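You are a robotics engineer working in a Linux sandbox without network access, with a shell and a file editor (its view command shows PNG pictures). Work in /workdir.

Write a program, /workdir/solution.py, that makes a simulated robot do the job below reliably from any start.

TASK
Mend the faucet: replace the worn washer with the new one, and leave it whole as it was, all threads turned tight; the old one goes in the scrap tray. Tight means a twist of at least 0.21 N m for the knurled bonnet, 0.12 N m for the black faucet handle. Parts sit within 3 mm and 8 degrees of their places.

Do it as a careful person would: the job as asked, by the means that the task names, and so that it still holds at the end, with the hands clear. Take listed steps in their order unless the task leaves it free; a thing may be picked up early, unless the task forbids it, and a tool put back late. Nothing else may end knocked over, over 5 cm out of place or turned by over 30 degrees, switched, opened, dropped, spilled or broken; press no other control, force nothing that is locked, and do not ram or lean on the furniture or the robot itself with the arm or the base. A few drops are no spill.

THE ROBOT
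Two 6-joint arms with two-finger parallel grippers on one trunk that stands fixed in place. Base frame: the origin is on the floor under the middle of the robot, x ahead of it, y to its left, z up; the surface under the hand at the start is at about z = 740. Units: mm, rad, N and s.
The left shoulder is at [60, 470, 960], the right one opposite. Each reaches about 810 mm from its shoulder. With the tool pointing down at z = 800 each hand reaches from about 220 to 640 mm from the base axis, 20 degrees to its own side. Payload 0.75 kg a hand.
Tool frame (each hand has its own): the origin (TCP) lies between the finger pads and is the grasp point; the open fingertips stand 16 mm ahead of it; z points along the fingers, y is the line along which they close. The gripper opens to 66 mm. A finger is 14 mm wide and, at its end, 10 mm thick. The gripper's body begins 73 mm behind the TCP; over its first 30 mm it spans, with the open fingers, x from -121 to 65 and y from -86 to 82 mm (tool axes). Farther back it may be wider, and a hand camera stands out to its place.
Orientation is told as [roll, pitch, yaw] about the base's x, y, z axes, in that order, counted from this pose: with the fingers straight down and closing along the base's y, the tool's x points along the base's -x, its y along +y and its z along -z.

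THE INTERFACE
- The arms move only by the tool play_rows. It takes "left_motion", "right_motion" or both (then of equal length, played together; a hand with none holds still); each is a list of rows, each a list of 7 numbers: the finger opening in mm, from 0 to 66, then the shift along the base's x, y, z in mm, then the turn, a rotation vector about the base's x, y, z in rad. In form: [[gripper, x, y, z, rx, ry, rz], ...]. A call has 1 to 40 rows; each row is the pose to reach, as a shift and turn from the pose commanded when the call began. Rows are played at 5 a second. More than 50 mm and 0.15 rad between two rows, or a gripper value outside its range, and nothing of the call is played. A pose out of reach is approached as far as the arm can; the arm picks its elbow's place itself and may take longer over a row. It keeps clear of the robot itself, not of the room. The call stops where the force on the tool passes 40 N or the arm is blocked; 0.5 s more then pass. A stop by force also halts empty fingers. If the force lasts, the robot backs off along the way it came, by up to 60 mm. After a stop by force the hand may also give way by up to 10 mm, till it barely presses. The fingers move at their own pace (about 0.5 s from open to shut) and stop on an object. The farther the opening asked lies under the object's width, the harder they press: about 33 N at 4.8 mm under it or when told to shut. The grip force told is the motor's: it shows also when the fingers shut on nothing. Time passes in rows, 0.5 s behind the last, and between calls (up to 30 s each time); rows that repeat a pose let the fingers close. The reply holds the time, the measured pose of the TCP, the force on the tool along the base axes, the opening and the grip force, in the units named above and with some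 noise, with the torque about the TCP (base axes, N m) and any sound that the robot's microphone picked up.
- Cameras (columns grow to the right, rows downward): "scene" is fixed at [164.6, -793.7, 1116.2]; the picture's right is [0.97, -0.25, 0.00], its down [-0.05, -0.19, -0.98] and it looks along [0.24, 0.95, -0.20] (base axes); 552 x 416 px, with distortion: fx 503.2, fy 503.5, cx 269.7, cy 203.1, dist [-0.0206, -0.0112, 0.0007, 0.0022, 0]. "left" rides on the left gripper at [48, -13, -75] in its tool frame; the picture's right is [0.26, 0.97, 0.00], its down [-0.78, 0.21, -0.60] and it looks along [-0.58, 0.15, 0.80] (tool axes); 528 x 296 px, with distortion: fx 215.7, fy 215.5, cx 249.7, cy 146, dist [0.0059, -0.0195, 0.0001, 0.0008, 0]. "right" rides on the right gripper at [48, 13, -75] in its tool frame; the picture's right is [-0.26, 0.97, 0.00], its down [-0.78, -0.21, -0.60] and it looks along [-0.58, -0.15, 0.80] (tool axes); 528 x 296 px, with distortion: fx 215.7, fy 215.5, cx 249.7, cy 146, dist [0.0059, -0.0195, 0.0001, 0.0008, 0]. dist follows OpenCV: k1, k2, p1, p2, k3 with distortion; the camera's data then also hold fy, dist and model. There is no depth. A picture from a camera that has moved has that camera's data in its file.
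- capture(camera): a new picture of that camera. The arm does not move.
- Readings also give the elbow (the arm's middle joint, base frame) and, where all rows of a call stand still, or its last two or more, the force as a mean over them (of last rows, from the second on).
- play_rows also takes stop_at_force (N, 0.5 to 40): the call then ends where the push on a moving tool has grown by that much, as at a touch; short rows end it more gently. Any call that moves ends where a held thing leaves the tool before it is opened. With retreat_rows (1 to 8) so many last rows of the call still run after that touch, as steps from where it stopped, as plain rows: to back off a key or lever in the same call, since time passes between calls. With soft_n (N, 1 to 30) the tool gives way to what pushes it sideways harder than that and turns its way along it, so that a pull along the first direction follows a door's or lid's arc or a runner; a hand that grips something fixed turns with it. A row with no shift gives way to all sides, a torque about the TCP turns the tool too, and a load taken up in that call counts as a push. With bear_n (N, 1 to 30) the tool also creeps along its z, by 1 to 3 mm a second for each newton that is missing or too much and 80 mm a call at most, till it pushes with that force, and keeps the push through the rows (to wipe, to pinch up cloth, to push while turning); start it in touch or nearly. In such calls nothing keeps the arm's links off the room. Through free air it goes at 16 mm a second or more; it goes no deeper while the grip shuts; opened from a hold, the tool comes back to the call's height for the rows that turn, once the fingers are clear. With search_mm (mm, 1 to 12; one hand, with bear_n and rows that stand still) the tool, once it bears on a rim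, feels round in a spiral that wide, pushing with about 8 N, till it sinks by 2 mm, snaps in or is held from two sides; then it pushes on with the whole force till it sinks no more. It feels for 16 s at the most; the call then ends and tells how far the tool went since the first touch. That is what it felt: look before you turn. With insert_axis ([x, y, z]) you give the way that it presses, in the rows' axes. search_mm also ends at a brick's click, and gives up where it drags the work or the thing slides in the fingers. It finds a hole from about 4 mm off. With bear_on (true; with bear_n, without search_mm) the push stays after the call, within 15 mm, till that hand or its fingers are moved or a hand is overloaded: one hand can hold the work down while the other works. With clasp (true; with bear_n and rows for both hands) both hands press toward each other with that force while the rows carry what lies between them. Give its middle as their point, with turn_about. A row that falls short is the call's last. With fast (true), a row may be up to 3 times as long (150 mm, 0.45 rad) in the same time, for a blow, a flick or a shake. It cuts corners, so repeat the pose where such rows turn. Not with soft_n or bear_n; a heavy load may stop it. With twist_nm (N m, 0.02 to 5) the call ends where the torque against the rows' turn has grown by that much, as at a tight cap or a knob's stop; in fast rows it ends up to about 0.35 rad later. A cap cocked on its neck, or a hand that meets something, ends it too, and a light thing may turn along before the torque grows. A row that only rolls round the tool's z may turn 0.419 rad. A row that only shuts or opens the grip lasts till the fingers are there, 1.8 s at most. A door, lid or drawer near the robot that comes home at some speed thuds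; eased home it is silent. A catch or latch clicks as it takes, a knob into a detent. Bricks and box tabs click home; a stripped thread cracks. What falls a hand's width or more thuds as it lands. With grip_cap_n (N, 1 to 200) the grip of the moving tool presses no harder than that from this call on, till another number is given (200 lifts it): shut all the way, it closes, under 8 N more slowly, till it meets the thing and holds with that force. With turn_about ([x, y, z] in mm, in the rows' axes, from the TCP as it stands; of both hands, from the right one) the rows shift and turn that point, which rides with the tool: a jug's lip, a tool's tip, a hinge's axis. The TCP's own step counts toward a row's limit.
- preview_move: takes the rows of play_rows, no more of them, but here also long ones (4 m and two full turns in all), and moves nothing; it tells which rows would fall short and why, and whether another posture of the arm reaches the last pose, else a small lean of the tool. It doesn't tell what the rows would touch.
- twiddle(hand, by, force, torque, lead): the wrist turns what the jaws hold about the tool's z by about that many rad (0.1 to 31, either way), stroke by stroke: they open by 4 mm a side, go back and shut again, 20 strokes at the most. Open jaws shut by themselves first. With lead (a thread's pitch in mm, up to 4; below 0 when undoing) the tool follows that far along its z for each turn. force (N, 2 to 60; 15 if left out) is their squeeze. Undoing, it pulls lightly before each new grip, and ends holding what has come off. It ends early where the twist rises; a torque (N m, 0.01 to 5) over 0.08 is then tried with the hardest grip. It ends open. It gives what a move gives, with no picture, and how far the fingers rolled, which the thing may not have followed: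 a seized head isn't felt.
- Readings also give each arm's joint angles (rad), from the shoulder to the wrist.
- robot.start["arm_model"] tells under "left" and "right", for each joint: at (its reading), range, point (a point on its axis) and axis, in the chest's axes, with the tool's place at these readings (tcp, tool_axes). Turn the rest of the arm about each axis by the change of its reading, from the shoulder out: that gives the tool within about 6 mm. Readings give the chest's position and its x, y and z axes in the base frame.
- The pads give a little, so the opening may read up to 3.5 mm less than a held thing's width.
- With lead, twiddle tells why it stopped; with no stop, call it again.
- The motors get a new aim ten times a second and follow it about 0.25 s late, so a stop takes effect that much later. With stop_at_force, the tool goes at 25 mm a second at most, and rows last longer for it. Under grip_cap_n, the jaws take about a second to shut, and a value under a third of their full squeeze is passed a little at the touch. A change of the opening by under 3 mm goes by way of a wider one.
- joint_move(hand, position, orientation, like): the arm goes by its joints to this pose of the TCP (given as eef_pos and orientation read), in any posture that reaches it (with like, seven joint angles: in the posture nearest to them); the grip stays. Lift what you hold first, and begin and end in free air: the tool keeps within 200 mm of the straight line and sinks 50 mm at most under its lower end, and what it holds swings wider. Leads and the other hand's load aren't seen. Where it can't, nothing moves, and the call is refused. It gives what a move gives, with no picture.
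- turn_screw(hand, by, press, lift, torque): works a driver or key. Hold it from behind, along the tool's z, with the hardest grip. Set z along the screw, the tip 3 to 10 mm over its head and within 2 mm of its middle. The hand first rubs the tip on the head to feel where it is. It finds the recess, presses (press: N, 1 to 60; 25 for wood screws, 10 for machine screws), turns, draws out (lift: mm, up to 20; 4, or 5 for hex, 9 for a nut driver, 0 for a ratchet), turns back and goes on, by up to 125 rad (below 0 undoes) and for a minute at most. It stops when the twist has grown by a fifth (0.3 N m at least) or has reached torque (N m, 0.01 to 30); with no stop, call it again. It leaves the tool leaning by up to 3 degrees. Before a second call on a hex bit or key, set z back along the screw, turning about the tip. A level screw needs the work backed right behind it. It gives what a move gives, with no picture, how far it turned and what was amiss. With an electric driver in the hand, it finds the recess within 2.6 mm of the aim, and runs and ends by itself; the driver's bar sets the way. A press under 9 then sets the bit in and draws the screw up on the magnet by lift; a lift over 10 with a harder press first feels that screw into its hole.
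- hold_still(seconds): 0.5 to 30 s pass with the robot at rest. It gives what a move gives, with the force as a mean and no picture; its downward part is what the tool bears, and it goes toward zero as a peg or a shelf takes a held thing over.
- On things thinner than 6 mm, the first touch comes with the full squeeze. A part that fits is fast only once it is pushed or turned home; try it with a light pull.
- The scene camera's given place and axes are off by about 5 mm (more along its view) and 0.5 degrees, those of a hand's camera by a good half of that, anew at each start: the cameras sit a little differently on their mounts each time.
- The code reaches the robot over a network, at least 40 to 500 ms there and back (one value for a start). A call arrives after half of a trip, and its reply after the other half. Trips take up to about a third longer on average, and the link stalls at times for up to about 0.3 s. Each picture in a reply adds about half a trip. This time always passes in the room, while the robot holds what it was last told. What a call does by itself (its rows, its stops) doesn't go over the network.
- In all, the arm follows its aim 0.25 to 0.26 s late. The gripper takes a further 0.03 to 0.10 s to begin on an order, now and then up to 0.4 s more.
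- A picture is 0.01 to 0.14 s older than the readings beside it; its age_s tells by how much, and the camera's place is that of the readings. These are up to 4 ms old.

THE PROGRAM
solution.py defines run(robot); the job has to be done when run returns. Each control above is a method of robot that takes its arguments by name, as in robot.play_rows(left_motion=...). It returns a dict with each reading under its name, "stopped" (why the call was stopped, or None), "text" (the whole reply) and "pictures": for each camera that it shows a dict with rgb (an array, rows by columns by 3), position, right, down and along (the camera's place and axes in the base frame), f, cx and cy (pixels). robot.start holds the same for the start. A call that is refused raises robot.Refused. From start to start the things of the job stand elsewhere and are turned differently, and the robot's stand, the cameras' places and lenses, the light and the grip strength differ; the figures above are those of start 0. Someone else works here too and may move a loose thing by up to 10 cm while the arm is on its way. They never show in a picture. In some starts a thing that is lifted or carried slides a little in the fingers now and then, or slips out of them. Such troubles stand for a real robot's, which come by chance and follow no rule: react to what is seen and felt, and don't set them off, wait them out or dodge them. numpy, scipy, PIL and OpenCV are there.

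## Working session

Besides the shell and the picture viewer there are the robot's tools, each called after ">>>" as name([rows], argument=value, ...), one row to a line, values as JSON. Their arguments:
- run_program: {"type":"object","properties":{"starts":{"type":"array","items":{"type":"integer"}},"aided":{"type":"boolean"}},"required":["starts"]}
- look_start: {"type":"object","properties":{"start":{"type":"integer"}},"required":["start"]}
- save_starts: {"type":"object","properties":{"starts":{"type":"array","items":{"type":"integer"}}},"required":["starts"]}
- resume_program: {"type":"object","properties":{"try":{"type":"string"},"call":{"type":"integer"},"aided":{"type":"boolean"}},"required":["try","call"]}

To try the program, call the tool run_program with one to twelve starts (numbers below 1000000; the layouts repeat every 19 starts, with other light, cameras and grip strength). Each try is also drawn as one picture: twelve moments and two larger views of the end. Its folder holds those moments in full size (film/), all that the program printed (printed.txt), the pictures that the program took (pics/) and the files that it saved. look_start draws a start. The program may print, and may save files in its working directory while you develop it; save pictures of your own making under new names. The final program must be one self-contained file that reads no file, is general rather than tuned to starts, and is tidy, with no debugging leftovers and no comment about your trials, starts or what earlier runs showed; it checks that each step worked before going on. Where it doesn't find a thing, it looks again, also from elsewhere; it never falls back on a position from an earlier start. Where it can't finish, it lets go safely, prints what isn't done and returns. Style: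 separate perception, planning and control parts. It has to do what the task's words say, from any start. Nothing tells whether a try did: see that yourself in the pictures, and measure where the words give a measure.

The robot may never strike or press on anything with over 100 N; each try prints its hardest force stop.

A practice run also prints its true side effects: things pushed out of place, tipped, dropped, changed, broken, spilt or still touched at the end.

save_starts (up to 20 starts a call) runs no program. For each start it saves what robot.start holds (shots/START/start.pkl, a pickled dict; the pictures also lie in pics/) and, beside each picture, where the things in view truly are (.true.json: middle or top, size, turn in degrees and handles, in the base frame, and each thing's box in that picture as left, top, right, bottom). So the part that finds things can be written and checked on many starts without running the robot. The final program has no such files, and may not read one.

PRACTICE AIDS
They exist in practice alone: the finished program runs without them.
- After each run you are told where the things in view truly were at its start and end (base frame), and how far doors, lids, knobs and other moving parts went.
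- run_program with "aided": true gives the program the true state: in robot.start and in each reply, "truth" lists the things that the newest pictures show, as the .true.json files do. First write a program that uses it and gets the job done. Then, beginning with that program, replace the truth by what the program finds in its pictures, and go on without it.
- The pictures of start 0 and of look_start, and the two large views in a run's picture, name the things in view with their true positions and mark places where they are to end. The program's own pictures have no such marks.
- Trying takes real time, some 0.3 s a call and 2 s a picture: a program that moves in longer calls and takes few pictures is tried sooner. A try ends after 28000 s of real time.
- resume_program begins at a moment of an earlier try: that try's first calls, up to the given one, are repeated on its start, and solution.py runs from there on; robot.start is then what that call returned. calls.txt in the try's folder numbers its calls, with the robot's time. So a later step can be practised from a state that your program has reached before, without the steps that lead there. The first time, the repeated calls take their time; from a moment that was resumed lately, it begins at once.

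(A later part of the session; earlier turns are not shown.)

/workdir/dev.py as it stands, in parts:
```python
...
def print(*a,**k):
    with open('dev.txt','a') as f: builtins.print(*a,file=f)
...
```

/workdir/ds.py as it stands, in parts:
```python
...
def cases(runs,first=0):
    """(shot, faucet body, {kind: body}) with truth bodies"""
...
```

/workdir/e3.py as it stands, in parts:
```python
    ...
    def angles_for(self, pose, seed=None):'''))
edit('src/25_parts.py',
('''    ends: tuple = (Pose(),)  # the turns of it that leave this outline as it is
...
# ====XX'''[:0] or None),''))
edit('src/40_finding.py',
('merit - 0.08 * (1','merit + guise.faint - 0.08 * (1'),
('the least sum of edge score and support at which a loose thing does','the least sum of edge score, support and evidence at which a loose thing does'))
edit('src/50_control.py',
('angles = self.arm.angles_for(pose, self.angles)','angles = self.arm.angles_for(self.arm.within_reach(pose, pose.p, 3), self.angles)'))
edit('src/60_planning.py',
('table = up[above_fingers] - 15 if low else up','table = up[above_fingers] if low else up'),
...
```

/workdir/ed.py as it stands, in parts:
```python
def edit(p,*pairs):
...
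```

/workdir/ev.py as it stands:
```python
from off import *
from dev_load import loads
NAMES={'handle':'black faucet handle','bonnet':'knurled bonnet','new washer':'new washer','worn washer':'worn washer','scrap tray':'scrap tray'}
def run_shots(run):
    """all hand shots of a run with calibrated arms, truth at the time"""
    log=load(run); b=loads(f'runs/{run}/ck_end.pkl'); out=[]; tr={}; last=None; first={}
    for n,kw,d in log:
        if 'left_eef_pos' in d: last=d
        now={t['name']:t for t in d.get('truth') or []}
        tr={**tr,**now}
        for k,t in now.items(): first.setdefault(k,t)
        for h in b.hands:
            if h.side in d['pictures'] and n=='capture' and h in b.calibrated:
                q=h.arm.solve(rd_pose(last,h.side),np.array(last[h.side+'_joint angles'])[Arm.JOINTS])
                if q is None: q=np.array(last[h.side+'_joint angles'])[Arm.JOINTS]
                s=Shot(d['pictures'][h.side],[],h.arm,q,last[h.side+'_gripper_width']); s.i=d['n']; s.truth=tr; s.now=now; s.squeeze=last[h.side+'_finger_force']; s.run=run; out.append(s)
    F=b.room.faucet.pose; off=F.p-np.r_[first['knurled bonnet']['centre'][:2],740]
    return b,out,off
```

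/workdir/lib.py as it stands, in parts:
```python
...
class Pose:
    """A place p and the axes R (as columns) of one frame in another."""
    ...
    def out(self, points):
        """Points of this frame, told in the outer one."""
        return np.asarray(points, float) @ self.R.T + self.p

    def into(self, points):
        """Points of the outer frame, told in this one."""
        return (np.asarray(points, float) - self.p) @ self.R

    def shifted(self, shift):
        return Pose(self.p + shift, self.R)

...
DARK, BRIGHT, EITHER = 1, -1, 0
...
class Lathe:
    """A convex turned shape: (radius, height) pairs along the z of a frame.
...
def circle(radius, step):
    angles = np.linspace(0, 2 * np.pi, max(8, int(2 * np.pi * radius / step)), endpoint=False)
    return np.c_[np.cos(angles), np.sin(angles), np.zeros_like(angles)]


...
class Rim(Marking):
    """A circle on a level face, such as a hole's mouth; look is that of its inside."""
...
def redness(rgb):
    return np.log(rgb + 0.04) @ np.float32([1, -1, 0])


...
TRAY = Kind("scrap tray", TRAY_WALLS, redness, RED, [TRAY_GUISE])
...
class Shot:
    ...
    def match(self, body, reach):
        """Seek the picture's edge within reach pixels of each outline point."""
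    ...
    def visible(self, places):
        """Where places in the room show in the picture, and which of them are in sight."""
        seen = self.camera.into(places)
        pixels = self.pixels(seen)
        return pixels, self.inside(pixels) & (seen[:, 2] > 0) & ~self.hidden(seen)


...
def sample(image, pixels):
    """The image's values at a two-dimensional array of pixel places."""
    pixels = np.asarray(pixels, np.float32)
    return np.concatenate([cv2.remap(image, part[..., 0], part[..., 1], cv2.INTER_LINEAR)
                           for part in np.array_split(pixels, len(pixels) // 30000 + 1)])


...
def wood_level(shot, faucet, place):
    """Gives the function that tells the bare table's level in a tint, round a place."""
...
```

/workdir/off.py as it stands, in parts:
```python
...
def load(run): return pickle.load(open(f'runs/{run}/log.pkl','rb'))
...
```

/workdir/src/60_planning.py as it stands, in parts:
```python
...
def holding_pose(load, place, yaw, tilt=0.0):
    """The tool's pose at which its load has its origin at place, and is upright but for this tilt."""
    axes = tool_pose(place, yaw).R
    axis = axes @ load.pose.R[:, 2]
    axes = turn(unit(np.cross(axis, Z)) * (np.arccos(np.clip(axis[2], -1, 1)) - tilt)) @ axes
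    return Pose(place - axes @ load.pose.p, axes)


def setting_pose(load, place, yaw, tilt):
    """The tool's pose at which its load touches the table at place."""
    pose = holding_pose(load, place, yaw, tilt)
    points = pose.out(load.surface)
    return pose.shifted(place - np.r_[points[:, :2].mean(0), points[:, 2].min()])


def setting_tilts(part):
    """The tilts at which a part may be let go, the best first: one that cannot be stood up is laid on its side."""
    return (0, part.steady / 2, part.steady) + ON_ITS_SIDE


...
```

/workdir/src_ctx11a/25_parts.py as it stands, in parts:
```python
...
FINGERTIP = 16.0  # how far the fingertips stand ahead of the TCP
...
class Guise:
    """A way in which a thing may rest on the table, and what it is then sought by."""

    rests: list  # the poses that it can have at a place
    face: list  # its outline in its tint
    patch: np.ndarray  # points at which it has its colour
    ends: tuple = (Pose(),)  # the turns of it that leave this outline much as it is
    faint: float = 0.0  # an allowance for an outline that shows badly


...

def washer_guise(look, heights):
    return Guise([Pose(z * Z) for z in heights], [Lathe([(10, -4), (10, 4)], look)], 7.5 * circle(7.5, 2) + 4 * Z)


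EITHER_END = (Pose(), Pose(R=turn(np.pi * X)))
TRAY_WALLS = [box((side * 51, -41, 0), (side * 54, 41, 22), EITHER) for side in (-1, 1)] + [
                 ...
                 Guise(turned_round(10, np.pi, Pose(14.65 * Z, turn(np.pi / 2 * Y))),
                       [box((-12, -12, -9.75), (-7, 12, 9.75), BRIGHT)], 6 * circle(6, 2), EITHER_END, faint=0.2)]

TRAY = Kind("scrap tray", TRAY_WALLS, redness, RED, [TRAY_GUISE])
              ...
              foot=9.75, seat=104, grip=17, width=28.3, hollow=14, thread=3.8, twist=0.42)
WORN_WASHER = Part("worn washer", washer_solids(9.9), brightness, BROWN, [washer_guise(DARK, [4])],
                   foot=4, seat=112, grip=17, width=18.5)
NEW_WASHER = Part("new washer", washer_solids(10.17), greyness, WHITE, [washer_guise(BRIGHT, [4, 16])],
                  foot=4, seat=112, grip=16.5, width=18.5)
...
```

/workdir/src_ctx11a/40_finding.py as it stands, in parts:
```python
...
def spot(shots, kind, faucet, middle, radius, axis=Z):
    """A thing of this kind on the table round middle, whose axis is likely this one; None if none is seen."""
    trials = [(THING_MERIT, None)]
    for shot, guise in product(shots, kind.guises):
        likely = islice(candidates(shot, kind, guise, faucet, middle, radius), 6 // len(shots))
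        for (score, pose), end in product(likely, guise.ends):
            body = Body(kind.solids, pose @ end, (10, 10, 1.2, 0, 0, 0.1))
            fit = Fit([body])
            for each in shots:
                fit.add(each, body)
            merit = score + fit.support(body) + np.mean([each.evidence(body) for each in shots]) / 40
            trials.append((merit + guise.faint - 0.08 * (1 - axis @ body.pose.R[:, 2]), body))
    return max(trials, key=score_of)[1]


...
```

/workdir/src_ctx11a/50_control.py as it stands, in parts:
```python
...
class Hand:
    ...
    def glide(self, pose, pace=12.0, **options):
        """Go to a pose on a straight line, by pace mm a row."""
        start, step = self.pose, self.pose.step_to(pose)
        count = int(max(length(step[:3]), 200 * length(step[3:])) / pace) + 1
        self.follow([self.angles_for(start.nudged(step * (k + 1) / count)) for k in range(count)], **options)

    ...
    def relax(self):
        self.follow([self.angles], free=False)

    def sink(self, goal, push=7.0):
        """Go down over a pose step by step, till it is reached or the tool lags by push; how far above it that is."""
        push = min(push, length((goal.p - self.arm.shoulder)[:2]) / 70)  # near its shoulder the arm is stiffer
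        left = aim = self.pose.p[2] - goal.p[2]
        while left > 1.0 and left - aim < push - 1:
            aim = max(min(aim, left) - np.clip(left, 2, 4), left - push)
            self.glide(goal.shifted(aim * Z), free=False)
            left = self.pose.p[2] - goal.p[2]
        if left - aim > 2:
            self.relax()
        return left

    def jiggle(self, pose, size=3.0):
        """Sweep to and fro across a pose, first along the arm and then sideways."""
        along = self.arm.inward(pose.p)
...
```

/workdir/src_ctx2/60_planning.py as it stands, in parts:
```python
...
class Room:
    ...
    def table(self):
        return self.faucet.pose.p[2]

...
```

```bash
cd /workdir && sed -n 1,290p src/70_skills*
```

```text
# =====================================================================================
# Skills
# =====================================================================================

# Views for calibrating a hand: the side from which it looks, its lean and roll, and the least distance.
CALIBRATION_VIEWS = [(0, -0.2, 0, 330), (0, 0, 0, 220), (-0.9, 0.6, 0.2, 170), (-1.6, 0, 0, 200), (-2.3, -0.2, 0, 200),
                     (0, 0.8, -0.3, 170), (0, 0, 0.4, 200), (0.9, 0.3, 0, 180), (1.6, 0, 0, 200), (0, 0.1, 0, 160)]
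# Places in the faucet's frame over which the table is searched.
SURVEY_PLACES = [(-60, -130, 0), (-60, 130, 0), (-140, 0, 0), (40, 170, 0), (40, -170, 0), (-170, 180, 0),
                 (-170, -180, 0), (-50, 280, 0), (-50, -260, 0)]
THREAD_TURN = 6 * np.pi  # how far the threads turn, from taking hold to tight
LEAST_TURN = 0.7 * THREAD_TURN  # a thread that is tight sooner than this has jammed
WOUND = 2.75  # a stroke turns the last joint from this far on one side to as far on the other


class Bench:
    """The two hands at the faucet, and what they can do there."""

    def __init__(self, robot):
        self.robot = robot
        self.hands = [Hand(robot, side) for side in ("left", "right")]
        self.room = self.main = self.active = None
        self.calibrated = []
        self.mounted = {}  # the parts that are on the stem, and how far each is screwed down
        self.doubtful_places = []  # where setting a part down has not worked

    # ---- Getting about ----

    def other(self, hand):
        return self.hands[hand is self.hands[0]]

    def travel(self, hand, pose, margin=20.0, without=()):
        goal = hand.arm.angles_for(pose)
        if goal is None:
            raise Trouble(f"the {hand.side} hand does not reach {pose.p.round()}")
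        hand.follow(route(hand.arm, hand.angles, goal, self.room.gauge(hand.opening, hand.load, without), margin))

    def park(self, hand):
        self.travel(hand, tool_pose(hand.arm.shoulder * [1, 0.8, 1] + (190, 0, 120)), 30)

    def use(self, hand):
        """Make this the hand that works, with the other one out of its way."""
        if hand is not self.active:
            self.park(self.other(hand))
            self.active = hand
        if hand not in self.calibrated:
            self.calibrate(hand)

    def shots(self, hand, kind, target, distance, count, **options):
        """Shots of a place, each from another side."""
        clearance = self.room.gauge(hand.opening, hand.load)
        for pose in islice(views(hand.arm, self.room, kind, target, distance, clearance, **options), count):
            self.use(hand)
            self.travel(hand, pose, 25)
            yield hand.look(self.room.bodies(without=[kind]))

    def back_off(self):
        """Get the active hand clear after a trouble, and see where a part that it has lost has gone."""
        hand = self.active
        if hand is None:
            return
        lost = hand.part if hand.has_lost_load else None
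        if lost or not hand.load:
            hand.let_go(max(hand.grip, (lost.width if lost else hand.opening) + STEM_SLACK))
        ahead, aside, up = self.room.faucet.pose.into(hand.pose.p)
        if lost:
            self.room.things[lost] = Body(lost.solids, upright(self.room.faucet.pose.out((ahead, aside, lost.foot))))
        if hand is self.main and np.hypot(ahead, aside) < 35:
            self.leave_stem()
            if lost and self.is_on_stem(lost):
                self.note_mounted(lost)
        elif up < 70:
            hand.glide(hand.pose.shifted((70 - up) * Z), free=False)

    def finish(self):
        """Let go of anything that is held, by feel if no place is seen to be free, and take the hand away."""
        hand = self.active
        if hand is None:
            return
        with suppress(Trouble):
            self.lay_aside(hand)
        if hand.load and not hand.has_lost_load:
            for place in self.likely_places(hand.part, hand)[:1]:
                self.set_down(hand, place, by_feel=True)
        self.park(hand)

    # ---- Getting to know the place ----

    def find_faucet(self):
        """Find the faucet, and make the hand that reaches over it the main one."""
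        scenes = (Shot(self.robot.capture(camera="scene")["pictures"]["scene"], []) for _ in range(2))
        faucet = next(filter(None, map(spot_faucet, chain(scenes, (hand.look([]) for hand in self.hands)))), None)
        if faucet is None:
            raise Trouble("the faucet is not to be seen")
        self.room, self.calibrated, self.mounted = Room(faucet), [], {}
        self.main = min(self.hands, key=lambda hand: length(hand.arm.shoulder - faucet.pose.p))
        self.use(self.main)

        def stretch(hand):
            return hand.arm.stretch(tool_pose(self.room.on_stem(STEM_TOP + HANDLE.grip), 0))

        if stretch(self.main) > -3:
            self.use(self.other(self.main))
            self.main = min(self.hands, key=stretch)
        self.room.faucet = Body(STAND, self.room.faucet.pose)
        for part in (WORN_WASHER, BONNET, HANDLE):
            self.note_mounted(part, THREAD_TURN)

    def calibrate(self, hand):
        """Learn the errors of a hand's readings, and the faucet's pose, from views of the faucet."""
        arm, room = hand.arm, self.room
        spread = (12, 12, 2, 0, 0, 0.02) if self.calibrated else (20, 20, 5, 0, 0, 0.1)
        faucet = Body(room.faucet.solids, room.faucet.pose, spread)
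        arm.errors, fit = np.zeros(12), Fit([arm, faucet])
        if not self.calibrated:
            room.faucet = faucet
        hand.set_grip(WIDE_OPEN)
        for side, lean, roll, least in CALIBRATION_VIEWS:
            margin, target = 30 if len(fit.shots) < 4 else 18, faucet.pose.out((20, 0, 100))
            clearance = room.gauge(WIDE_OPEN)
            poses = (viewpoint(arm, target, distance, arm.bearing(target) + side, lean + more, roll)
                     for more in (0, 0.3, 0.6) for distance in range(least, 380, 15))
            pose = next((pose for pose in poses if clearance(pose) > margin and arm.angles_for(pose) is not None), None)
            if pose:
                self.travel(hand, pose, margin)
                shot = hand.look([faucet, *room.things.values()])
                if not fit.shots:
                    hand.set_grip(18)
                    narrow = hand.look([])
                    hand.set_grip(WIDE_OPEN)
                    place_camera(shot, narrow)
                    fit.add(narrow, narrow.fingers)
                fit.add(shot, shot.fingers)
                fit.add(shot, faucet, brightness)
        fit.refine(fit.shots, (3, 2, 2))
        if len(fit.shots) < 4 or fit.support(faucet) < 0.56:
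            raise Trouble(f"the {hand.side} hand's pictures do not fit the faucet")
        if self.calibrated:
            self.reconcile(arm, faucet.pose.p)
        self.calibrated.append(hand)

    def reconcile(self, arm, seen):
        """Find the first joints' offsets, which neither hand sees alone: both must have the faucet at one place."""
        first, known = self.calibrated[0].arm, self.room.faucet.pose.p
        rates = np.c_[np.cross(first.axes[0], known - first.points[0]), np.cross(seen - arm.points[0], arm.axes[0])]
        offsets = np.linalg.solve(rates[:2], (seen - known)[:2])
        first.errors[0] += offsets[0]
        arm.errors[0] += offsets[1]
        for body in self.room.bodies():
            body.move(first.swivel(offsets[0]))

    def note_mounted(self, part, turned=0.1):
        """Count a part as on the stem; one with a thread may have taken hold there."""
        self.mounted[part] = turned if part.thread else 0.0
        self.room.things[part] = Body(part.solids, self.room.faucet.pose @ part.seated)

    def note(self, shots, kind, middle, radius, axis=Z):
        """Seek a thing in some shots, and keep its place if it is there."""
        if body := spot(shots, kind, self.room.faucet.pose, middle, radius, axis):
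            self.room.things[kind] = body
            if kind is NEW_WASHER and (block := spot(shots, BLOCK, self.room.faucet.pose, body.pose.p, 50)):
                self.room.peg = block.pose.p
        return body

    def look_closely(self, hand, kind):
        """Seek a thing round its last place; one that has fallen over is looked at from three sides."""
        last, shots, body = self.room.things[kind].pose, [], None
        for shot in self.shots(hand, kind, last.p, 260 if kind is TRAY else 190, 3):
            shots.append(shot)
            body = self.note(shots, kind, last.p, 130, last.R[:, 2])
            if body and max(last.tilt, body.pose.tilt) < FALLEN:
                break
        return body is not None

    def find(self, kind):
        """Find a thing on the table: where it was last seen, or else anywhere round the faucet."""
        faucet, last = self.room.faucet.pose, self.room.things.get(kind)
        hands = [self.active] + [self.other(self.active)] * (not self.active.load)
        if last and self.look_closely(self.active, kind):
            return
        places = list(faucet.out(SURVEY_PLACES))
        if last:
            places.sort(key=lambda place: length(place - last.pose.p))
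        for hand, place in product(hands, places):
            for shot in self.shots(hand, kind, place, 340, 1):
                if self.note([shot], kind, place, 200) and self.look_closely(hand, kind):
                    return
        self.room.things.pop(kind, None)
        raise Trouble(f"the {kind.name} is not to be found")

    def likely_places(self, part, taker):
        """Places where the active hand might set a part down for the taker; those that have failed come last."""
        places = islice(parking_places(self.active.arm, taker.arm, self.room, part, self.active.load), 6)
        return sorted(places, key=lambda place: sum(length(place - other) < 20 for other in self.doubtful_places))

    def free_place(self, part, taker):
        """The first of the likely places that is seen to be bare."""
        for place in self.likely_places(part, taker):
            shots = self.shots(self.active, None, place, 240, 1)
            if any(is_bare(shot, self.room.faucet.pose, place, 35, 0.3 if self.active.load else 0.7) for shot in shots):
                return place
        raise Trouble(f"there is no free place for the {part.name}")

    # ---- Handling parts on the table ----

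    def take(self, hand, part):
        """Count a part that the fingers have shut on as their load."""
        pose = hand.pose.inverse() @ self.room.things.pop(part).pose
        pose = Pose(pose.p * [1, 0, 1], turn(np.arctan2(pose.R[0, 2], pose.R[2, 2]) * Y))
        hand.part, hand.load = part, Body(part.solids, pose, held=True)

    def check_load(self, hand):
        """See how its load sits in a hand now; gives the shot."""
        shot = hand.look(self.room.bodies())
        shot.bodies.remove(hand.load)
        hand.load = spot_held(shot, hand.part, hand.load.pose) or hand.load
        shot.bodies.append(hand.load)
        return shot

    def hover(self, hand, part):
        """Bring a hand over a part on the table, following it if it has moved; gives the grasp."""
        for _ in range(4):
            body = self.room.things[part]
            choice = plan_grasp(hand.arm, self.room, part, body)[1]
            if choice is None:
                raise Trouble(f"the {part.name} is out of the {hand.side} hand's reach")
            self.travel(hand, hover_pose(part, grasp_pose(part, body, *choice)))
            if body.pose.tilt > FALLEN:  # how it lies is better known from the three sides than from here
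                return grasp_pose(part, body, *choice)
            seen = self.note([hand.look(self.room.bodies(without=[part]))], part, body.pose.p, 45)
            if not seen or seen.pose.tilt > FALLEN:
                break
            if length(seen.pose.p - body.pose.p) < 8:
                return grasp_pose(part, seen, *choice)
        raise Trouble(f"the {part.name} is not as it was seen")

    def pick(self, hand, part):
        """Pick a part up from the table; if it slides nearly out of the fingers, set it back."""
        self.use(hand)
        hand.set_grip(part.width + PICK_SLACK)
        grasp = self.hover(hand, part)
        body, table = self.room.things[part], self.room.faucet.pose.p[2]
        hand.glide(grasp.shifted(-8 * grasp.R[:, 2]), 5)
        hand.settle(grasp.shifted(-8 * grasp.R[:, 2]), 1.2)
        hand.sink(grasp.shifted((table - body.bottom) * Z))  # down to whatever the part stands on
        if not hand.pinch(part):
            raise Trouble(f"the fingers have missed the {part.name}")
        self.take(hand, part)
        hand.glide(hand.pose.shifted(40 * Z), 8)
        self.check_load(hand)
        if not is_deep(hand.load):
            self.set_down(hand, np.r_[body.pose.p[:2], table])

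    def set_down(self, hand, place, by_feel=False):
        """Set the part in a hand down on the table, as upright as can be."""
        part = hand.part
        self.doubtful_places.append(place)
        choice = plan_setting(hand.arm, self.room, part, hand.load, place, setting_tilts(part))
        if choice is None:
            raise Trouble(f"the {part.name} cannot be set down there")
        self.travel(hand, setting_pose(hand.load, place, *choice).shifted(40 * Z))
        if not (is_bare(self.check_load(hand), self.room.faucet.pose, place, 30, 0) or by_feel):
            raise Trouble(f"the place for the {part.name} is no longer free")
        pose = setting_pose(hand.load, place, *choice)
        hand.settle(pose.shifted((30 if by_feel else 10) * Z), 1.5)
        if hand.sink(pose.shifted(-10 * Z)) > 16 and not by_feel:
            raise Trouble(f"the {part.name} does not get down to the table")
        self.room.things[part] = Body(part.solids, hand.pose @ hand.load.pose)
        self.doubtful_places.pop()
        hand.let_go(part.width + PICK_SLACK)
        hand.glide(hover_pose(part, hand.pose))

    def lay_aside(self, taker):
        """Set what the active hand holds, if anything, down on the table."""
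        if self.active.load:
            self.set_down(self.active, self.free_place(self.active.part, taker))

    def picker(self, part):
        """The main hand, unless the other one reaches a part much better and can bring it nearer."""
        hands = self.main, self.other(self.main)
        costs = [plan_grasp(hand.arm, self.room, part, self.room.things[part])[0] for hand in hands]
        places = parking_places(hands[1].arm, hands[0].arm, self.room, part)
        return hands[bool(costs[0] > max(AWKWARD, costs[1]) and list(islice(places, 1)))]

    def fetch(self, part):
        """Get a part from the table into the main hand, ready for the stem; till then, set it down and grip it anew."""
        main = self.main
        for _ in range(6):
            self.lay_aside(main)
            self.use(main)
```

```bash
cd /workdir && sed -n 291,510p src/70_skills*; cat src/80_job*
```

```text
            self.find(part)
            self.pick(self.picker(part), part)
            if main.load and main.load.pose.tilt > np.pi - 0.7 and plan_insertion(main.arm, self.room, part, main.load):
                return
        raise Trouble(f"the {part.name} does not get into the fingers as it should")

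    def hand_over(self):
        """Pass what the active hand holds to the other one, by way of the table."""
        part, taker = self.active.part, self.other(self.active)
        self.lay_aside(taker)
        self.use(taker)
        self.find(part)
        self.pick(taker, part)
        if not taker.load:
            raise Trouble(f"the {part.name} does not stay in the {taker.side} hand")

    def drop_in_tray(self):
        """Lay the worn washer, which the active hand holds, in the tray, or have the other hand do that."""
        def plan(hand):
            return plan_drop(hand.arm, self.room, self.active.load)

        for _ in range(4):
            if plan(self.active) is None and plan(self.other(self.active)):
                self.hand_over()
            hand, pose = self.active, plan(self.active)
            if pose is None:
                raise Trouble("the tray is out of reach")
            self.travel(hand, pose.shifted(50 * Z))
            if is_over_tray(self.check_load(hand), self.room.faucet.pose, pose.out(hand.load.pose.p) - 8 * Z):
                hand.glide(pose.shifted(12 * Z))
                hand.sink(pose)
                hand.let_go(WORN_WASHER.width + STEM_SLACK)
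                return hand.glide(pose.shifted(50 * Z))
            self.find(TRAY)
        raise Trouble("the tray does not stay where it is seen")

    def is_scrapped(self):
        """Whether the worn washer is seen in the tray."""
        place = self.room.things[TRAY].pose.p
        return any(self.note([shot], TRAY, place, 130) and holds_scrap(shot, self.room.things[TRAY].pose)
                   for shot in self.shots(self.active, TRAY, place, 230, 2))

    # ---- Handling parts on the faucet; all by the main hand ----

    def enter(self, pose):
        """Bring the hand in over the stem from the side, above a pose."""
        hand = self.main
        gate = gate_pose(hand.arm, self.room, pose, hand.load)
        hand.settle(beside(hand.arm, gate), 2)
        hand.glide(gate)

    def rise(self):
        """Draw the hand up till it is clear of the stem, or its load is seen to slide out of it."""
        hand, start = self.main, self.main.pose
        for _ in range(5):
            if hand.load and not is_deep(hand.load):
                break
            gate = gate_pose(hand.arm, self.room, start, hand.load)
            if hand.pose.p[2] > gate.p[2] - 2:
                break
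            hand.glide(gate.shifted(Z), 6, free=gate.p[2] - hand.pose.p[2] < 8)
            if hand.load:
                self.check_load(hand)

    def leave_stem(self):
        """Draw the hand up and away from the stem; an empty one first unwinds its last joint."""
        hand = self.main
        if not hand.load:
            hand.roll(-hand.wound)
        self.rise()
        hand.glide(beside(hand.arm, hand.pose))

    def grip_on_stem(self, part, foot, wound):
        """Wind the open hand's last joint, centre it on the stem, and shut it; whether the part is in it."""
        hand, place = self.main, self.room.on_stem(foot + part.grip)
        if abs(wound - hand.wound) > 0.2:
            hand.settle(tool_pose(place, hand.yaw), 3)
            hand.roll(wound - hand.wound)
        hand.settle(tool_pose(place, hand.yaw))
        hand.set_grip(0)
        return hand.grips(part)

    def reach_to_stem(self, part):
        """Bring the open fingers to a part on the stem."""
        hand, place = self.main, self.room.on_stem(max(part.seat + part.grip, STEM_TOP + 20))
        self.use(hand)
        hand.set_grip(part.width + STEM_SLACK + 6)
        pose = tool_pose(place, hand.arm.bearing(place))
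        self.travel(hand, beside(hand.arm, pose))
        self.enter(pose)

    def is_on_stem(self, part):
        """Feel for a part on the stem."""
        self.reach_to_stem(part)
        felt = self.grip_on_stem(part, part.seat + 1, 0)
        self.main.set_grip(part.width + STEM_SLACK)
        self.leave_stem()
        return felt

    def comes_free(self):
        """Try what the fingers hold with a light pull."""
        hand, before = self.main, self.main.pose
        for pull, least in ((8, 1.0), (14, 4.0)):
            hand.glide(before.shifted(pull * Z), 4, free=False)
            if hand.pose.p[2] - before.p[2] < least:
                hand.relax()
                return False
        return True

    def stroke(self, part, by, pace, **options):
        """Turn the part that the fingers hold on the stem, and count how far; gives why that was stopped."""
        hand, wound = self.main, self.main.wound
        stopped = hand.roll(by, pace, **options)
        self.mounted[part] += wound - hand.wound
        return stopped

    def lift_off(self, part):
        """Lift the part that the fingers hold off the stem; False if it stays there, or has to be put back."""
        hand = self.main
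        if not (self.comes_free() and hand.grips(part)):
            self.note_mounted(part)
            return False
        self.room.things[part] = Body(part.solids, upright(hand.pose.p + (part.foot - part.grip) * Z))
        del self.mounted[part]
        self.take(hand, part)
        self.rise()
        if not is_deep(hand.load):
            self.slip_over(hand.yaw)
            return False
        self.leave_stem()
        return True

    def take_off(self, part):
        """Unscrew a part if it has a thread, and lift it off the stem."""
        hand = self.main
        self.reach_to_stem(part)
        for attempt in range(10):
            screwed = np.clip(self.mounted[part] / THREAD_TURN, 0, 1)
            risen = (1 - screwed) * part.thread if part.thread else (0, 1.5, -1.5)[attempt % 3]
            if self.grip_on_stem(part, part.seat + risen, -WOUND if screwed else 0) and screwed:
                self.stroke(part, 2 * WOUND, 0.3)
            if self.mounted[part] <= 0 and hand.grips(part) and self.lift_off(part):
                return
            hand.set_grip(part.width + STEM_SLACK)
        raise Trouble(f"the {part.name} does not come off")

    def over_stem(self, yaw, foot, offset=(0, 0, 0)):
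        """The pose at which the main hand holds its load on the stem's axis, with the foot at this height."""
        hand = self.main
        pose = holding_pose(hand.load, self.room.on_stem(foot + hand.part.foot) + offset, yaw)
        return hand.arm.within_reach(pose, self.room.on_stem(foot))

    def put_on(self):
        """Bring the part in the main hand to the stem, and slip it over."""
        hand, part = self.main, self.main.part
        yaw = plan_insertion(hand.arm, self.room, part, hand.load)
        if yaw is None:
            raise Trouble(f"the {part.name} does not reach the stem as it is held")
        self.travel(hand, beside(hand.arm, gate_pose(hand.arm, self.room, self.over_stem(yaw, part.seat), hand.load)))
        self.check_load(hand)
        self.enter(self.over_stem(yaw, part.seat))
        self.slip_over(yaw)

    def slip_over(self, yaw):
        """Feel the part in the main hand down over the stem, to its seat or its thread, and let go of it."""
        hand, part = self.main, self.main.part
        start, rest = STEM_TOP - part.hollow + 4, part.seat + part.thread

        def sink(offset):
            return rest - 3 + hand.sink(self.over_stem(yaw, rest - 3, offset), 5)

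        for offset in chain([(0, 0, 0)] * 2, 1.5 * circle(1.5, 1.2), 3 * circle(3, 1.7)):
            hand.glide(self.over_stem(yaw, start, offset), 6, free=False)
            self.check_load(hand)
            hand.settle(self.over_stem(yaw, start, offset), 0.6)
            height = sink(offset)
            for _ in range(3):
                if rest + 4 < height < STEM_TOP - 3:
                    hand.jiggle(self.over_stem(yaw, height - 5, offset))
                    height = sink(offset)
            if height < rest + 4:
                hand.let_go(part.width + STEM_SLACK)
                return self.note_mounted(part)
        raise Trouble(f"the {part.name} does not go onto the stem")

    def turn_in(self, part, by, pace, twist):
        """One stroke clockwise, bearing down lightly; whether the twist has ended it."""
        hand, stopped = self.main, ""
        if self.grip_on_stem(part, part.seat + part.thread / 2, WOUND):
            hand.glide(hand.pose.shifted(-3 * Z), free=False, ease=False)
            stopped = self.stroke(part, -by, pace, twist_nm=twist)
            if not stopped:
                hand.anchor()
        hand.set_grip(part.width + STEM_SLACK)
        return "torque" in stopped

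    def tighten(self, part):
        """Screw a part down till it seats, then slowly on to its torque; False if that fails, or it jams early."""
        shares = chain((1.0, 0.85), repeat(0.75))  # a grip that slips is asked for less, yet for well over tight
        for _ in range(9):
            if self.turn_in(part, 2 * WOUND, 0.14, 0.08) and self.turn_in(part, 1.15, 0.03, next(shares) * part.twist):
                return self.mounted[part] > LEAST_TURN
        return False

    def is_seated(self, part):
        target = self.room.faucet.pose.out((-20, 0, part.seat))
        for shot in self.shots(self.main, part, target, 160, 3, leans=(0.7, 0.5, 0.3)):
            height = height_over_seat(shot, part, self.room.faucet.pose)
            if height is not None and abs(height) < 2.5:
                return True
        return False



# =====================================================================================
# The job
# =====================================================================================
# Each step goes on from what is already done, so that it can be tried again after a trouble.

ATTEMPTS = 6


def remove(bench, part):
    """Take a part off the faucet, and stand it on the table."""
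    if part in bench.mounted:
        bench.use(bench.main)
        place = bench.free_place(part, bench.main)
        bench.take_off(part)
        bench.set_down(bench.main, place)
    bench.lay_aside(bench.main)


def scrap(bench, washer):
    """Get the worn washer into the tray, from the stem or from wherever it has fallen."""
    if washer in bench.mounted:
        bench.find(TRAY)
        bench.take_off(washer)
    elif not bench.active.load:
        if bench.is_scrapped():
            return
        bench.fetch(washer)
    bench.drop_in_tray()
    if not bench.is_scrapped():
        raise Trouble(f"the {washer.name} is not seen in the tray")


def install(bench, part):
    """Put a part on the faucet and, if it has a thread, turn it tight; take it off again if it does not sit right."""
    if part in bench.mounted:
        bench.reach_to_stem(part)
    else:
        bench.fetch(part)
        bench.put_on()
    tight = not part.thread or bench.tighten(part)
    bench.leave_stem()
    if not (tight and bench.is_seated(part)):
        if bench.is_on_stem(part):
            bench.take_off(part)
        else:
            del bench.mounted[part]
        raise Trouble(f"the {part.name} does not sit right")


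STEPS = [
    ("finding the faucet", Bench.find_faucet),
    ("finding the scrap tray", Bench.find, TRAY),
    ("finding the new washer", Bench.find, NEW_WASHER),
    ("taking the handle off", remove, HANDLE),
    ("taking the bonnet off", remove, BONNET),
    ("putting the worn washer in the tray", scrap, WORN_WASHER),
    ("putting the new washer in", install, NEW_WASHER),
    ("screwing the bonnet on tight", install, BONNET),
    ("screwing the handle on tight", install, HANDLE),
]


def persist(bench, step, *things):
    """Try a step till it has worked; whether it has."""
    troubles = (Trouble, bench.robot.Refused, np.linalg.LinAlgError)
    for _ in range(ATTEMPTS):
        try:
            step(bench, *things)
            return True
        except troubles as trouble:
            print(f"Trouble: {trouble}.")
            with suppress(*troubles):
                bench.back_off()
    return False


def run(robot):
    bench, steps = Bench(robot), list(STEPS)
    while steps and persist(bench, *steps[0][1:]):
        steps.pop(0)
    persist(bench, Bench.finish)
    print("Not done: " + "; ".join(step[0] for step in steps) + "." if steps else "The faucet is mended.")
```

```bash
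cd /workdir && cat t80.py t82.py x11.py ed.py build.py; cat x6.py | head -60
```

```text
# worn washer on the table: cached cases, variants of the guise
from ds import *
import sys,time,copy
if sys.argv[1]=='make':
    out=[]
    runs=[d for d in sorted(os.listdir('runs')) if d[:3] in('019','020','021','029') and os.path.exists(f'runs/{d}/log.pkl') and os.path.exists(f'runs/{d}/ck_end.pkl')]
    for d in runs:
        has='spot(() worn' in open(f'runs/{d}/dev.txt').read()
        if not has and d[:3]!='029': continue
        n=0
        for s,F,B in cases([d],20):
            k=WORN_WASHER; there=on_table(k,B) and B[k].pose.p[2]<746+F.pose.p[2]-740
            s.bodies=[F,s.fingers]+[v for kk,v in B.items() if kk is not k or not there]
            T=B[k].pose.p if there else None
            vis=there and s.visible(B[k].pose.out(k.guises[0].patch))[1].mean()>.9 and length(s.camera.p-T)<400 and s.squeeze<20
            if vis: out.append((s,F.pose,T))
            elif not there and s.squeeze<20 and s.i%7==0 and n<5: out.append((s,F.pose,None)); n+=1
        print(d,len(out),flush=True)
    for s,_,_ in out: s.rgb=s.rgb.astype(np.float16); s.smooth=None; s.picture=None
    pickle.dump(out,open('v/worn.pkl','wb')); sys.exit()
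C=pickle.load(open('v/worn.pkl','rb'))
for s,_,_ in C: s.rgb=s.rgb.astype(np.float32); s.smooth=cv2.GaussianBlur(s.rgb,(0,0),.7)
patch=7.5*circle(7.5,2)+4*Z
V={'old':[Lathe([(10,-4),(10,4)],DARK)],'hole':[Rim(4.8,3*Z,DARK)],'both':[Rim(4.8,3*Z,DARK),Rim(10,4*Z,DARK)]}
for name in sys.argv[1:]:
    k=copy.copy(WORN_WASHER)
    if name!='lib': k.guises=[Guise([Pose(4*Z)],V[name],patch)]
    miss=[];false=[];err=[];neg=0;t0=time.time()
    for s,F,T in C:
        cam=s.camera; tag=(s.run[1:3]+'/'+s.run[9:],s.i)
        if T is not None:
            b=spot([s],k,F,T+(7,-9,0),60)
            if b is None or length((b.pose.p-T)[:2])>15: miss.append(tag+(int(length(cam.p-T)),))
            else: err.append((length((b.pose.p-T)[:2]),length(cam.p-T),tag))
        else:
            d=cam.R@np.array([0,-.2,1]); mid=cam.p+d*min(300,(cam.p[2]-F.p[2])/max(.3,-d[2])); neg+=1
            b=spot([s],k,F,mid,200 if length(mid-cam.p)>200 else 60)
            if b is not None: false.append(tag+(F.into(b.pose.p).round().astype(int).tolist(),))
    e=np.array([x[:2] for x in err])
    print(name,'hit',len(err),'miss',miss,'\n  neg',neg,'false',false,'\n  err near',np.percentile(e[e[:,1]<200,0],[50,90,100]).round(1),'far',np.percentile(e[e[:,1]>=200,0],[50,90,100]).round(1),'%.0fs'%(time.time()-t0),flush=True)
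from ds import *
import re,sys
R=sys.argv[1:]
calls={}
for d in R:
    for l in open(f'runs/{d}/dev.txt'):
        m=re.match(r'\s*#(\d+) is_over_tray\(<.*?> \[(.*?)\]\) -> (\w+)',l)
        if m and not any(k[0]==d for k in calls): calls[d,int(m[1])]=(np.array(m[2].split(),float),m[3])
ims=[]
for s,F,B in cases([d for d in R if any(k[0]==d for k in calls)],20):
    if (s.run,s.i) in calls:
        place,res=calls[s.run,s.i]
        s.bodies=[F,s.fingers]+list(B.values())
        px,seen=s.visible(place+20*circle(20,2)); red=wood_level(s,F.pose,place)(redness)+.25
        ok=redness(sample(s.smooth,px[None]))[0]>red
        im=cv2.resize((255*s.rgb**.8).astype(np.uint8),None,fx=1.5,fy=1.5)
        for u,o in zip(px[seen],ok[seen]): cv2.circle(im,tuple((u*1.5).astype(int)),2,(0,255,0) if o else (0,0,255),-1)
        print(s.run,s.i,res,'seen %.2f ok %.2f'%(seen.mean(),ok[seen].mean()),B[TRAY].pose.into(place).round())
        cv2.putText(im,'%s %d'%(s.run,s.i),(3,14),0,.5,(255,255,0)); ims.append(im)
sheet(ims[:4],2)
# drill: rare ways of getting the worn washer into the tray; the farther hand as the main one
import re
ST=int(re.search(r'start(\d+)',os.getcwd())[1])
MODE={172:'relay',164:'relay',165:'relay',158:'relay',168:'relay',156:'steep',157:'steep',161:'high',169:'high',171:'left',187:'left'}.get(ST)
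_pd=plan_drop; _prod=product
def plan_drop(arm,room,load):
    global product
    if MODE=='relay' and arm is BENCH[0].main.arm: return None
    if MODE=='steep': product=lambda x,y,h,s,l:_prod(x,y,h,s,(.8,))
    if MODE=='high': product=lambda x,y,h,s,l:_prod((28,-28),(16,-16),(38,),s,(.6,))
    try: return _pd(arm,room,load)
    finally: product=_prod
if MODE=='left':
    _ff=Bench.find_faucet
    def find_faucet(b):
        _ff(b); b.main=b.hands[0]; b.use(b.main)
    STEPS[0]=(STEPS[0][0],find_faucet)
Bench.hand_over=traced(Bench.hand_over)
def edit(p,*pairs):
    s=open(p).read()
    for a,b in pairs:
        if isinstance(a,tuple):
            i=s.index(a[0]); j=s.index(a[1],i) if a[1] else len(s); s=s[:i]+b+s[j:]
        else:
            assert a in s,(p,a); s=s.replace(a,b)
    open(p,'w').write(s)
import sys,glob
src='\n\n\n'.join(open(f).read().strip('\n') for f in sorted(glob.glob('/workdir/src/*.py')))+'\n'
open('/workdir/lib.py','w').write(src)
for extra in sys.argv[1:]: src+='\n\n'+open(extra).read()
open('/workdir/solution.py','w').write(src)
_run=run; _persist=persist; BENCH=[None]
def persist(b,step,*things):
    BENCH[0]=b; v=_persist(b,step,*things); ck(b,step.__name__+''.join('_'+t.name for t in things)); return v
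for n in 'back_off is_on_stem lay_aside'.split(): setattr(Bench,n,traced(getattr(Bench,n)))
_hp=hover_pose
def hover_pose(part,g):
    if sys._getframe(1).f_code.co_name=='hover': print(' '*DEPTH[0]+'#%d grasp lean %.2f'%(ROBOT[0].n,np.pi-g.tilt))
    return _hp(part,g)
def run(robot):
    r=Log(robot)
    try: _run(r)
    except Exception: oops()
    r.save(); ck(BENCH[0],'end')
    builtins.print(' | '.join(l.strip() for l in open('dev.txt') if l.startswith(('Trouble','Not done','The faucet')))[:500])
```

```bash
cd /workdir && cat > e_fix12.py <<'EOF'
from ed import edit
edit('src/60_planning.py',
(('def setting_pose(', 'def setting_tilts'),
'''def setting_pose(load, place, yaw, tilt):
    """The tool's pose at which its load is at place, with it or the fingertips touching the table."""
    pose = holding_pose(load, place, yaw, tilt)
    points, tips = pose.out(load.surface), pose.out([(-7, 0, FINGERTIP), (8, 0, FINGERTIP)])
    return pose.shifted(place - np.r_[points[:, :2].mean(0), np.r_[points, tips][:, 2].min()])


'''))
edit('src/50_control.py',
('''        if left - aim > 2:
            self.relax()
        return left
''','''        if left - aim > 2:
            self.relax()
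            if self.pose.p[2] - goal.p[2] > left + 1.5:  # the arm has sprung back
                self.glide(goal.shifted(left * Z), free=False)
        return left
'''))
edit('src/25_parts.py',
('''    faint: float = 0.0  # an allowance for an outline that shows badly
''','''    allowance: float = 0.0  # for an outline that shows worse than most, or better
'''),
(('def washer_guise(','EITHER_END = '),''),
('EITHER_END, faint=0.2)]\n','''EITHER_END, allowance=0.2)]
WASHER_PATCH = 7.5 * circle(7.5, 2) + 4 * Z
WORN_GUISE = Guise([Pose(4 * Z)], [Rim(4.8, 3 * Z, DARK)], WASHER_PATCH, allowance=-0.4)
NEW_GUISE = Guise([Pose(4 * Z), Pose(16 * Z)], [Lathe([(10, -4), (10, 4)], BRIGHT)], WASHER_PATCH)
'''),
('[washer_guise(DARK, [4])]','[WORN_GUISE]'),('[washer_guise(BRIGHT, [4, 16])]','[NEW_GUISE]'))
edit('src/40_finding.py',('guise.faint','guise.allowance'))
EOF
python e_fix12.py && python build.py && python lint.py | tail -5; sed -n 95,135p src/25_parts.py; OMP_NUM_THREADS=1 timeout 500 python t80.py lib
```

```text
shadows .Bench.__init__ side
shadows .Bench.calibrate side
unused globals {'run'}
unknown attrs {'joint_move', 'simplices', 'play_rows', 'Refused', 'neighbors', 'capture', 'standard_normal', 'default_rng'}
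long lines 0 120 lines 2095
    foot: float  # how far its foot is under its origin
    seat: float  # the height of its foot on the faucet
    grip: float  # the height of the TCP over its foot
    width: float  # the opening that the fingers read on it
    steady: float = 0.6  # the tilt from which it still falls back onto its foot
    hollow: float = 0.0  # how far the stem goes into it before meeting its narrow hole
    thread: float = 0.0  # how far it rises as it is screwed off
    twist: float = 0.0  # the torque with which it is tightened

    @property
    def height(self):
        return self.foot + max(solid.surface[:, 2].max(initial=0) for solid in self.solids)

    @property
    def seated(self):
        return Pose((self.seat + self.foot) * Z)


def turned_round(count, period, rest=Pose()):
    return [upright((0, 0, 0), period * k / count) @ rest for k in range(count)]


EITHER_END = (Pose(), Pose(R=turn(np.pi * X)))
TRAY_WALLS = [box((side * 51, -41, 0), (side * 54, 41, 22), EITHER) for side in (-1, 1)] + [
    box((-54, side * 38, 0), (54, side * 41, 22), EITHER) for side in (-1, 1)]
TRAY_GUISE = Guise(turned_round(14, np.pi), [box((-54, -41, 0), (54, 41, 22), BRIGHT)], 30 * circle(30, 6) + 10 * Z)
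BLOCK_GUISE = Guise(turned_round(8, np.pi / 2), [box((-30, -30, 0), (30, 30, 12), BRIGHT)], 24 * circle(24, 4) + 12 * Z)
HANDLE_FACE, HANDLE_PATCH = [Lathe([(10.6, -50), (13.8, 0), (10, 6)], DARK)], 5 * circle(5, 2) - 25 * Z
HANDLE_GUISES = [Guise([Pose(68 * Z)], HANDLE_FACE, HANDLE_PATCH),
                 Guise(turned_round(24, 2 * np.pi, Pose(13.8 * Z, turn(1.54 * Y))), HANDLE_FACE, HANDLE_PATCH,
                       (Pose(), Pose(-43 * Z, turn(np.pi * X))))]
BONNET_GUISES = [Guise([Pose(9.75 * Z)], [Rim(14.2, 9.75 * Z, BRIGHT)], 10 * circle(10, 2) + 9.75 * Z, EITHER_END),
                 Guise(turned_round(10, np.pi, Pose(14.65 * Z, turn(np.pi / 2 * Y))),
                       [box((-12, -12, -9.75), (-7, 12, 9.75), BRIGHT)], 6 * circle(6, 2), EITHER_END, allowance=0.2)]
WASHER_PATCH = 7.5 * circle(7.5, 2) + 4 * Z
WORN_GUISE = Guise([Pose(4 * Z)], [Rim(4.8, 3 * Z, DARK)], WASHER_PATCH, allowance=-0.4)
NEW_GUISE = Guise([Pose(4 * Z), Pose(16 * Z)], [Lathe([(10, -4), (10, 4)], BRIGHT)], WASHER_PATCH)

TRAY = Kind("scrap tray", TRAY_WALLS, redness, RED, [TRAY_GUISE])
BLOCK = Kind("washer block", [box((-30, -30, 0), (30, 30, 12), EITHER)], ruddiness, TAN, [BLOCK_GUISE])
HANDLE = Part("handle", handle_solids(), brightness, BLACK, HANDLE_GUISES,
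lib hit 46 miss [] 
  neg 38 false [] 
  err near [2.  2.8 3.4] far [2.7 3.4 4.3] 47s
```

```bash
cd /workdir && ls runs | tail -40 | tr '\n' ' '; cat ds.py | head -70
```

```text
023_start127 023_start128 023_start129 023_start130 027_start119 027_start131 027_start132 027_start133 027_start134 027_start135 027_start136 027_start137 027_start138 027_start139 027_start140 027_start141 028_start133 028_start140 028_start141 028_start148 028_start149 028_start150 028_start151 028_start153 028_start154 028_start155 028_start160 028_start179 029_start156 029_start157 029_start158 029_start161 029_start164 029_start165 029_start168 029_start169 029_start171 029_start172 029_start174 029_start187 from ev import *
def truth_body(k,t,off):
    c=np.array(t['centre'])+off
    if k is TRAY: return Body(k.solids,upright(c-11*Z,np.radians(t['yaw'])))
    return Body(k.solids,upright(c+(31*Z if k is HANDLE else 0)))
KINDS=(TRAY,HANDLE,BONNET,NEW_WASHER,WORN_WASHER)
def cases(runs,first=0):
    """(shot, faucet body, {kind: body}) with truth bodies"""
    for run in runs:
        b,S,off=run_shots(run); F=b.room.faucet
        for s in S:
            if s.i<first: continue
            P=s.arm.true_pose(s.angles)
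            B={k:truth_body(k,s.truth[NAMES[k.name]],off) for k in KINDS if NAMES[k.name] in s.truth}
            for k,body in B.items():
                if k is not TRAY and s.squeeze>20 and length(body.pose.p-P.p)<45: B[k]=Body(k.solids,P.inverse()@body.pose,held=True)
            s.main=s.arm is b.main.arm
            yield s,F,B
def on_table(k,B): return k in B and not B[k].held and B[k].pose.p[2]<(770 if k is not HANDLE else 815)
R16=['016_start%d'%k for k in (0,1,3,4,6,9,10,12,13,15,16)]; R14=['014_start%d'%k for k in (0,2,5,7,11,14)]
def crop(s,p,r=32,sc=2):
    u=np.clip(s.pixels(s.camera.into(p)),0,s.size).round().astype(int); im=np.pad((255*s.rgb**.8).astype(np.uint8),((r,r),(r,r),(0,0)))
    c=cv2.resize(im[u[1]:u[1]+2*r,u[0]:u[0]+2*r],None,fx=sc,fy=sc,interpolation=cv2.INTER_CUBIC); cv2.putText(c,'%s/%d'%(s.run[2]+s.run[9:],s.i),(1,10),0,.35,(255,255,0)); return c
```

```bash
cd /workdir && cat > t83.py <<'EOF'
from ds import *
import re,sys
R=[d for d in sorted(os.listdir('runs')) if d[:3] in sys.argv[1:] and os.path.exists(f'runs/{d}/log.pkl') and os.path.exists(f'runs/{d}/ck_end.pkl')]
calls={}
for d in R:
    for l in open(f'runs/{d}/dev.txt'):
        m=re.match(r'\s*#(\d+) is_over_tray\(<.*?> \[(.*?)\]\) -> (\w+)',l)
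        if m and sum(k[0]==d for k in calls)<2: calls[d,int(m[1])]=(np.array(m[2].split(),float),m[3])
for d in R:
  if not any(k[0]==d for k in calls): continue
  for s,F,B in cases([d],20):
    if (s.run,s.i) in calls:
        place,res=calls[s.run,s.i]
        s.bodies=[F,s.fingers]+list(B.values())
        out=[]
        for r,h in ((20,None),(20,8),(16,8),(14,12),(16,16)):
            p=place if h is None else np.r_[place[:2],F.pose.p[2]+h]
            px,seen=s.visible(p+r*circle(r,2)); red=wood_level(s,F.pose,p)(redness)+.25
            ok=redness(sample(s.smooth,px[None]))[0]>red
            out.append('%.2f/%.2f'%(seen.mean(),ok[seen].mean() if seen.any() else 0))
        print(s.run,s.i,res,B[TRAY].pose.into(place).round(),*out,flush=True)
EOF
OMP_NUM_THREADS=1 timeout 550 python t83.py 029 028
```

```text
028_start133 137 True [-12.  -2.   6.] 1.00/1.00 1.00/1.00 1.00/1.00 1.00/1.00 1.00/1.00
028_start140 146 True [ 1. -2.  7.] 0.84/1.00 0.84/1.00 0.88/1.00 0.88/1.00 0.82/1.00
028_start141 149 True [1. 3. 4.] 0.95/1.00 0.92/1.00 1.00/1.00 1.00/1.00 0.90/1.00
028_start148 150 True [-1. -2.  4.] 0.81/1.00 0.76/1.00 0.84/1.00 0.84/1.00 0.76/1.00
028_start149 142 True [ 10. -12.   7.] 1.00/1.00 0.90/1.00 1.00/1.00 1.00/1.00 1.00/1.00
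028_start150 149 True [ 1.  2. 10.] 0.55/0.97 0.55/0.97 0.60/0.93 0.58/0.92 0.54/0.89
028_start151 156 True [-1. -2.  6.] 0.90/0.98 0.89/0.98 1.00/1.00 1.00/1.00 0.86/1.00
028_start153 141 True [-1. -1.  7.] 0.82/1.00 0.81/1.00 0.86/1.00 0.86/1.00 0.78/1.00
028_start154 143 True [-0.  1.  5.] 0.79/1.00 0.77/1.00 0.80/1.00 0.81/1.00 0.74/1.00
028_start155 138 True [ 1. -2.  6.] 0.89/1.00 0.87/1.00 1.00/1.00 1.00/1.00 0.86/1.00
028_start160 150 True [2. 2. 5.] 0.87/1.00 0.85/1.00 0.92/1.00 0.93/1.00 0.84/1.00
028_start179 164 True [2. 2. 4.] 0.84/1.00 0.81/1.00 0.86/1.00 0.84/1.00 0.80/1.00
029_start156 146 True [-4. -0. 20.] 0.61/1.00 0.35/1.00 0.30/1.00 0.37/1.00 0.48/1.00
029_start157 139 True [-1. -1. 21.] 0.44/1.00 0.11/1.00 0.00/0.00 0.00/0.00 0.28/1.00
029_start158 181 True [-1.  1. 12.] 1.00/1.00 0.90/1.00 1.00/1.00 1.00/1.00 1.00/1.00
029_start161 140 False [30. 22. 33.] 0.66/0.68 0.19/1.00 0.32/1.00 0.35/1.00 0.44/1.00
029_start161 144 False [29. 21. 35.] 0.68/0.64 0.21/1.00 0.30/1.00 0.35/1.00 0.42/1.00
029_start164 197 True [ 1. -0.  6.] 1.00/1.00 1.00/1.00 1.00/1.00 1.00/1.00 1.00/1.00
029_start165 301 True [ 0. -2.  6.] 0.79/1.00 0.76/1.00 0.84/1.00 0.81/1.00 0.72/1.00
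029_start168 259 True [0. 1. 9.] 1.00/1.00 1.00/1.00 1.00/1.00 1.00/1.00 1.00/1.00
029_start169 142 False [-28. -14.  35.] 0.87/0.78 0.44/1.00 0.42/1.00 0.47/1.00 0.54/1.00
029_start169 146 True [-28. -14.  32.] 0.74/1.00 0.39/1.00 0.36/1.00 0.40/1.00 0.48/1.00
029_start172 272 True [2. 4. 7.] 1.00/1.00 1.00/1.00 1.00/1.00 1.00/1.00 1.00/1.00
029_start174 142 True [ 1. -2.  9.] 0.77/1.00 0.79/1.00 0.84/1.00 0.86/1.00 0.80/1.00
```

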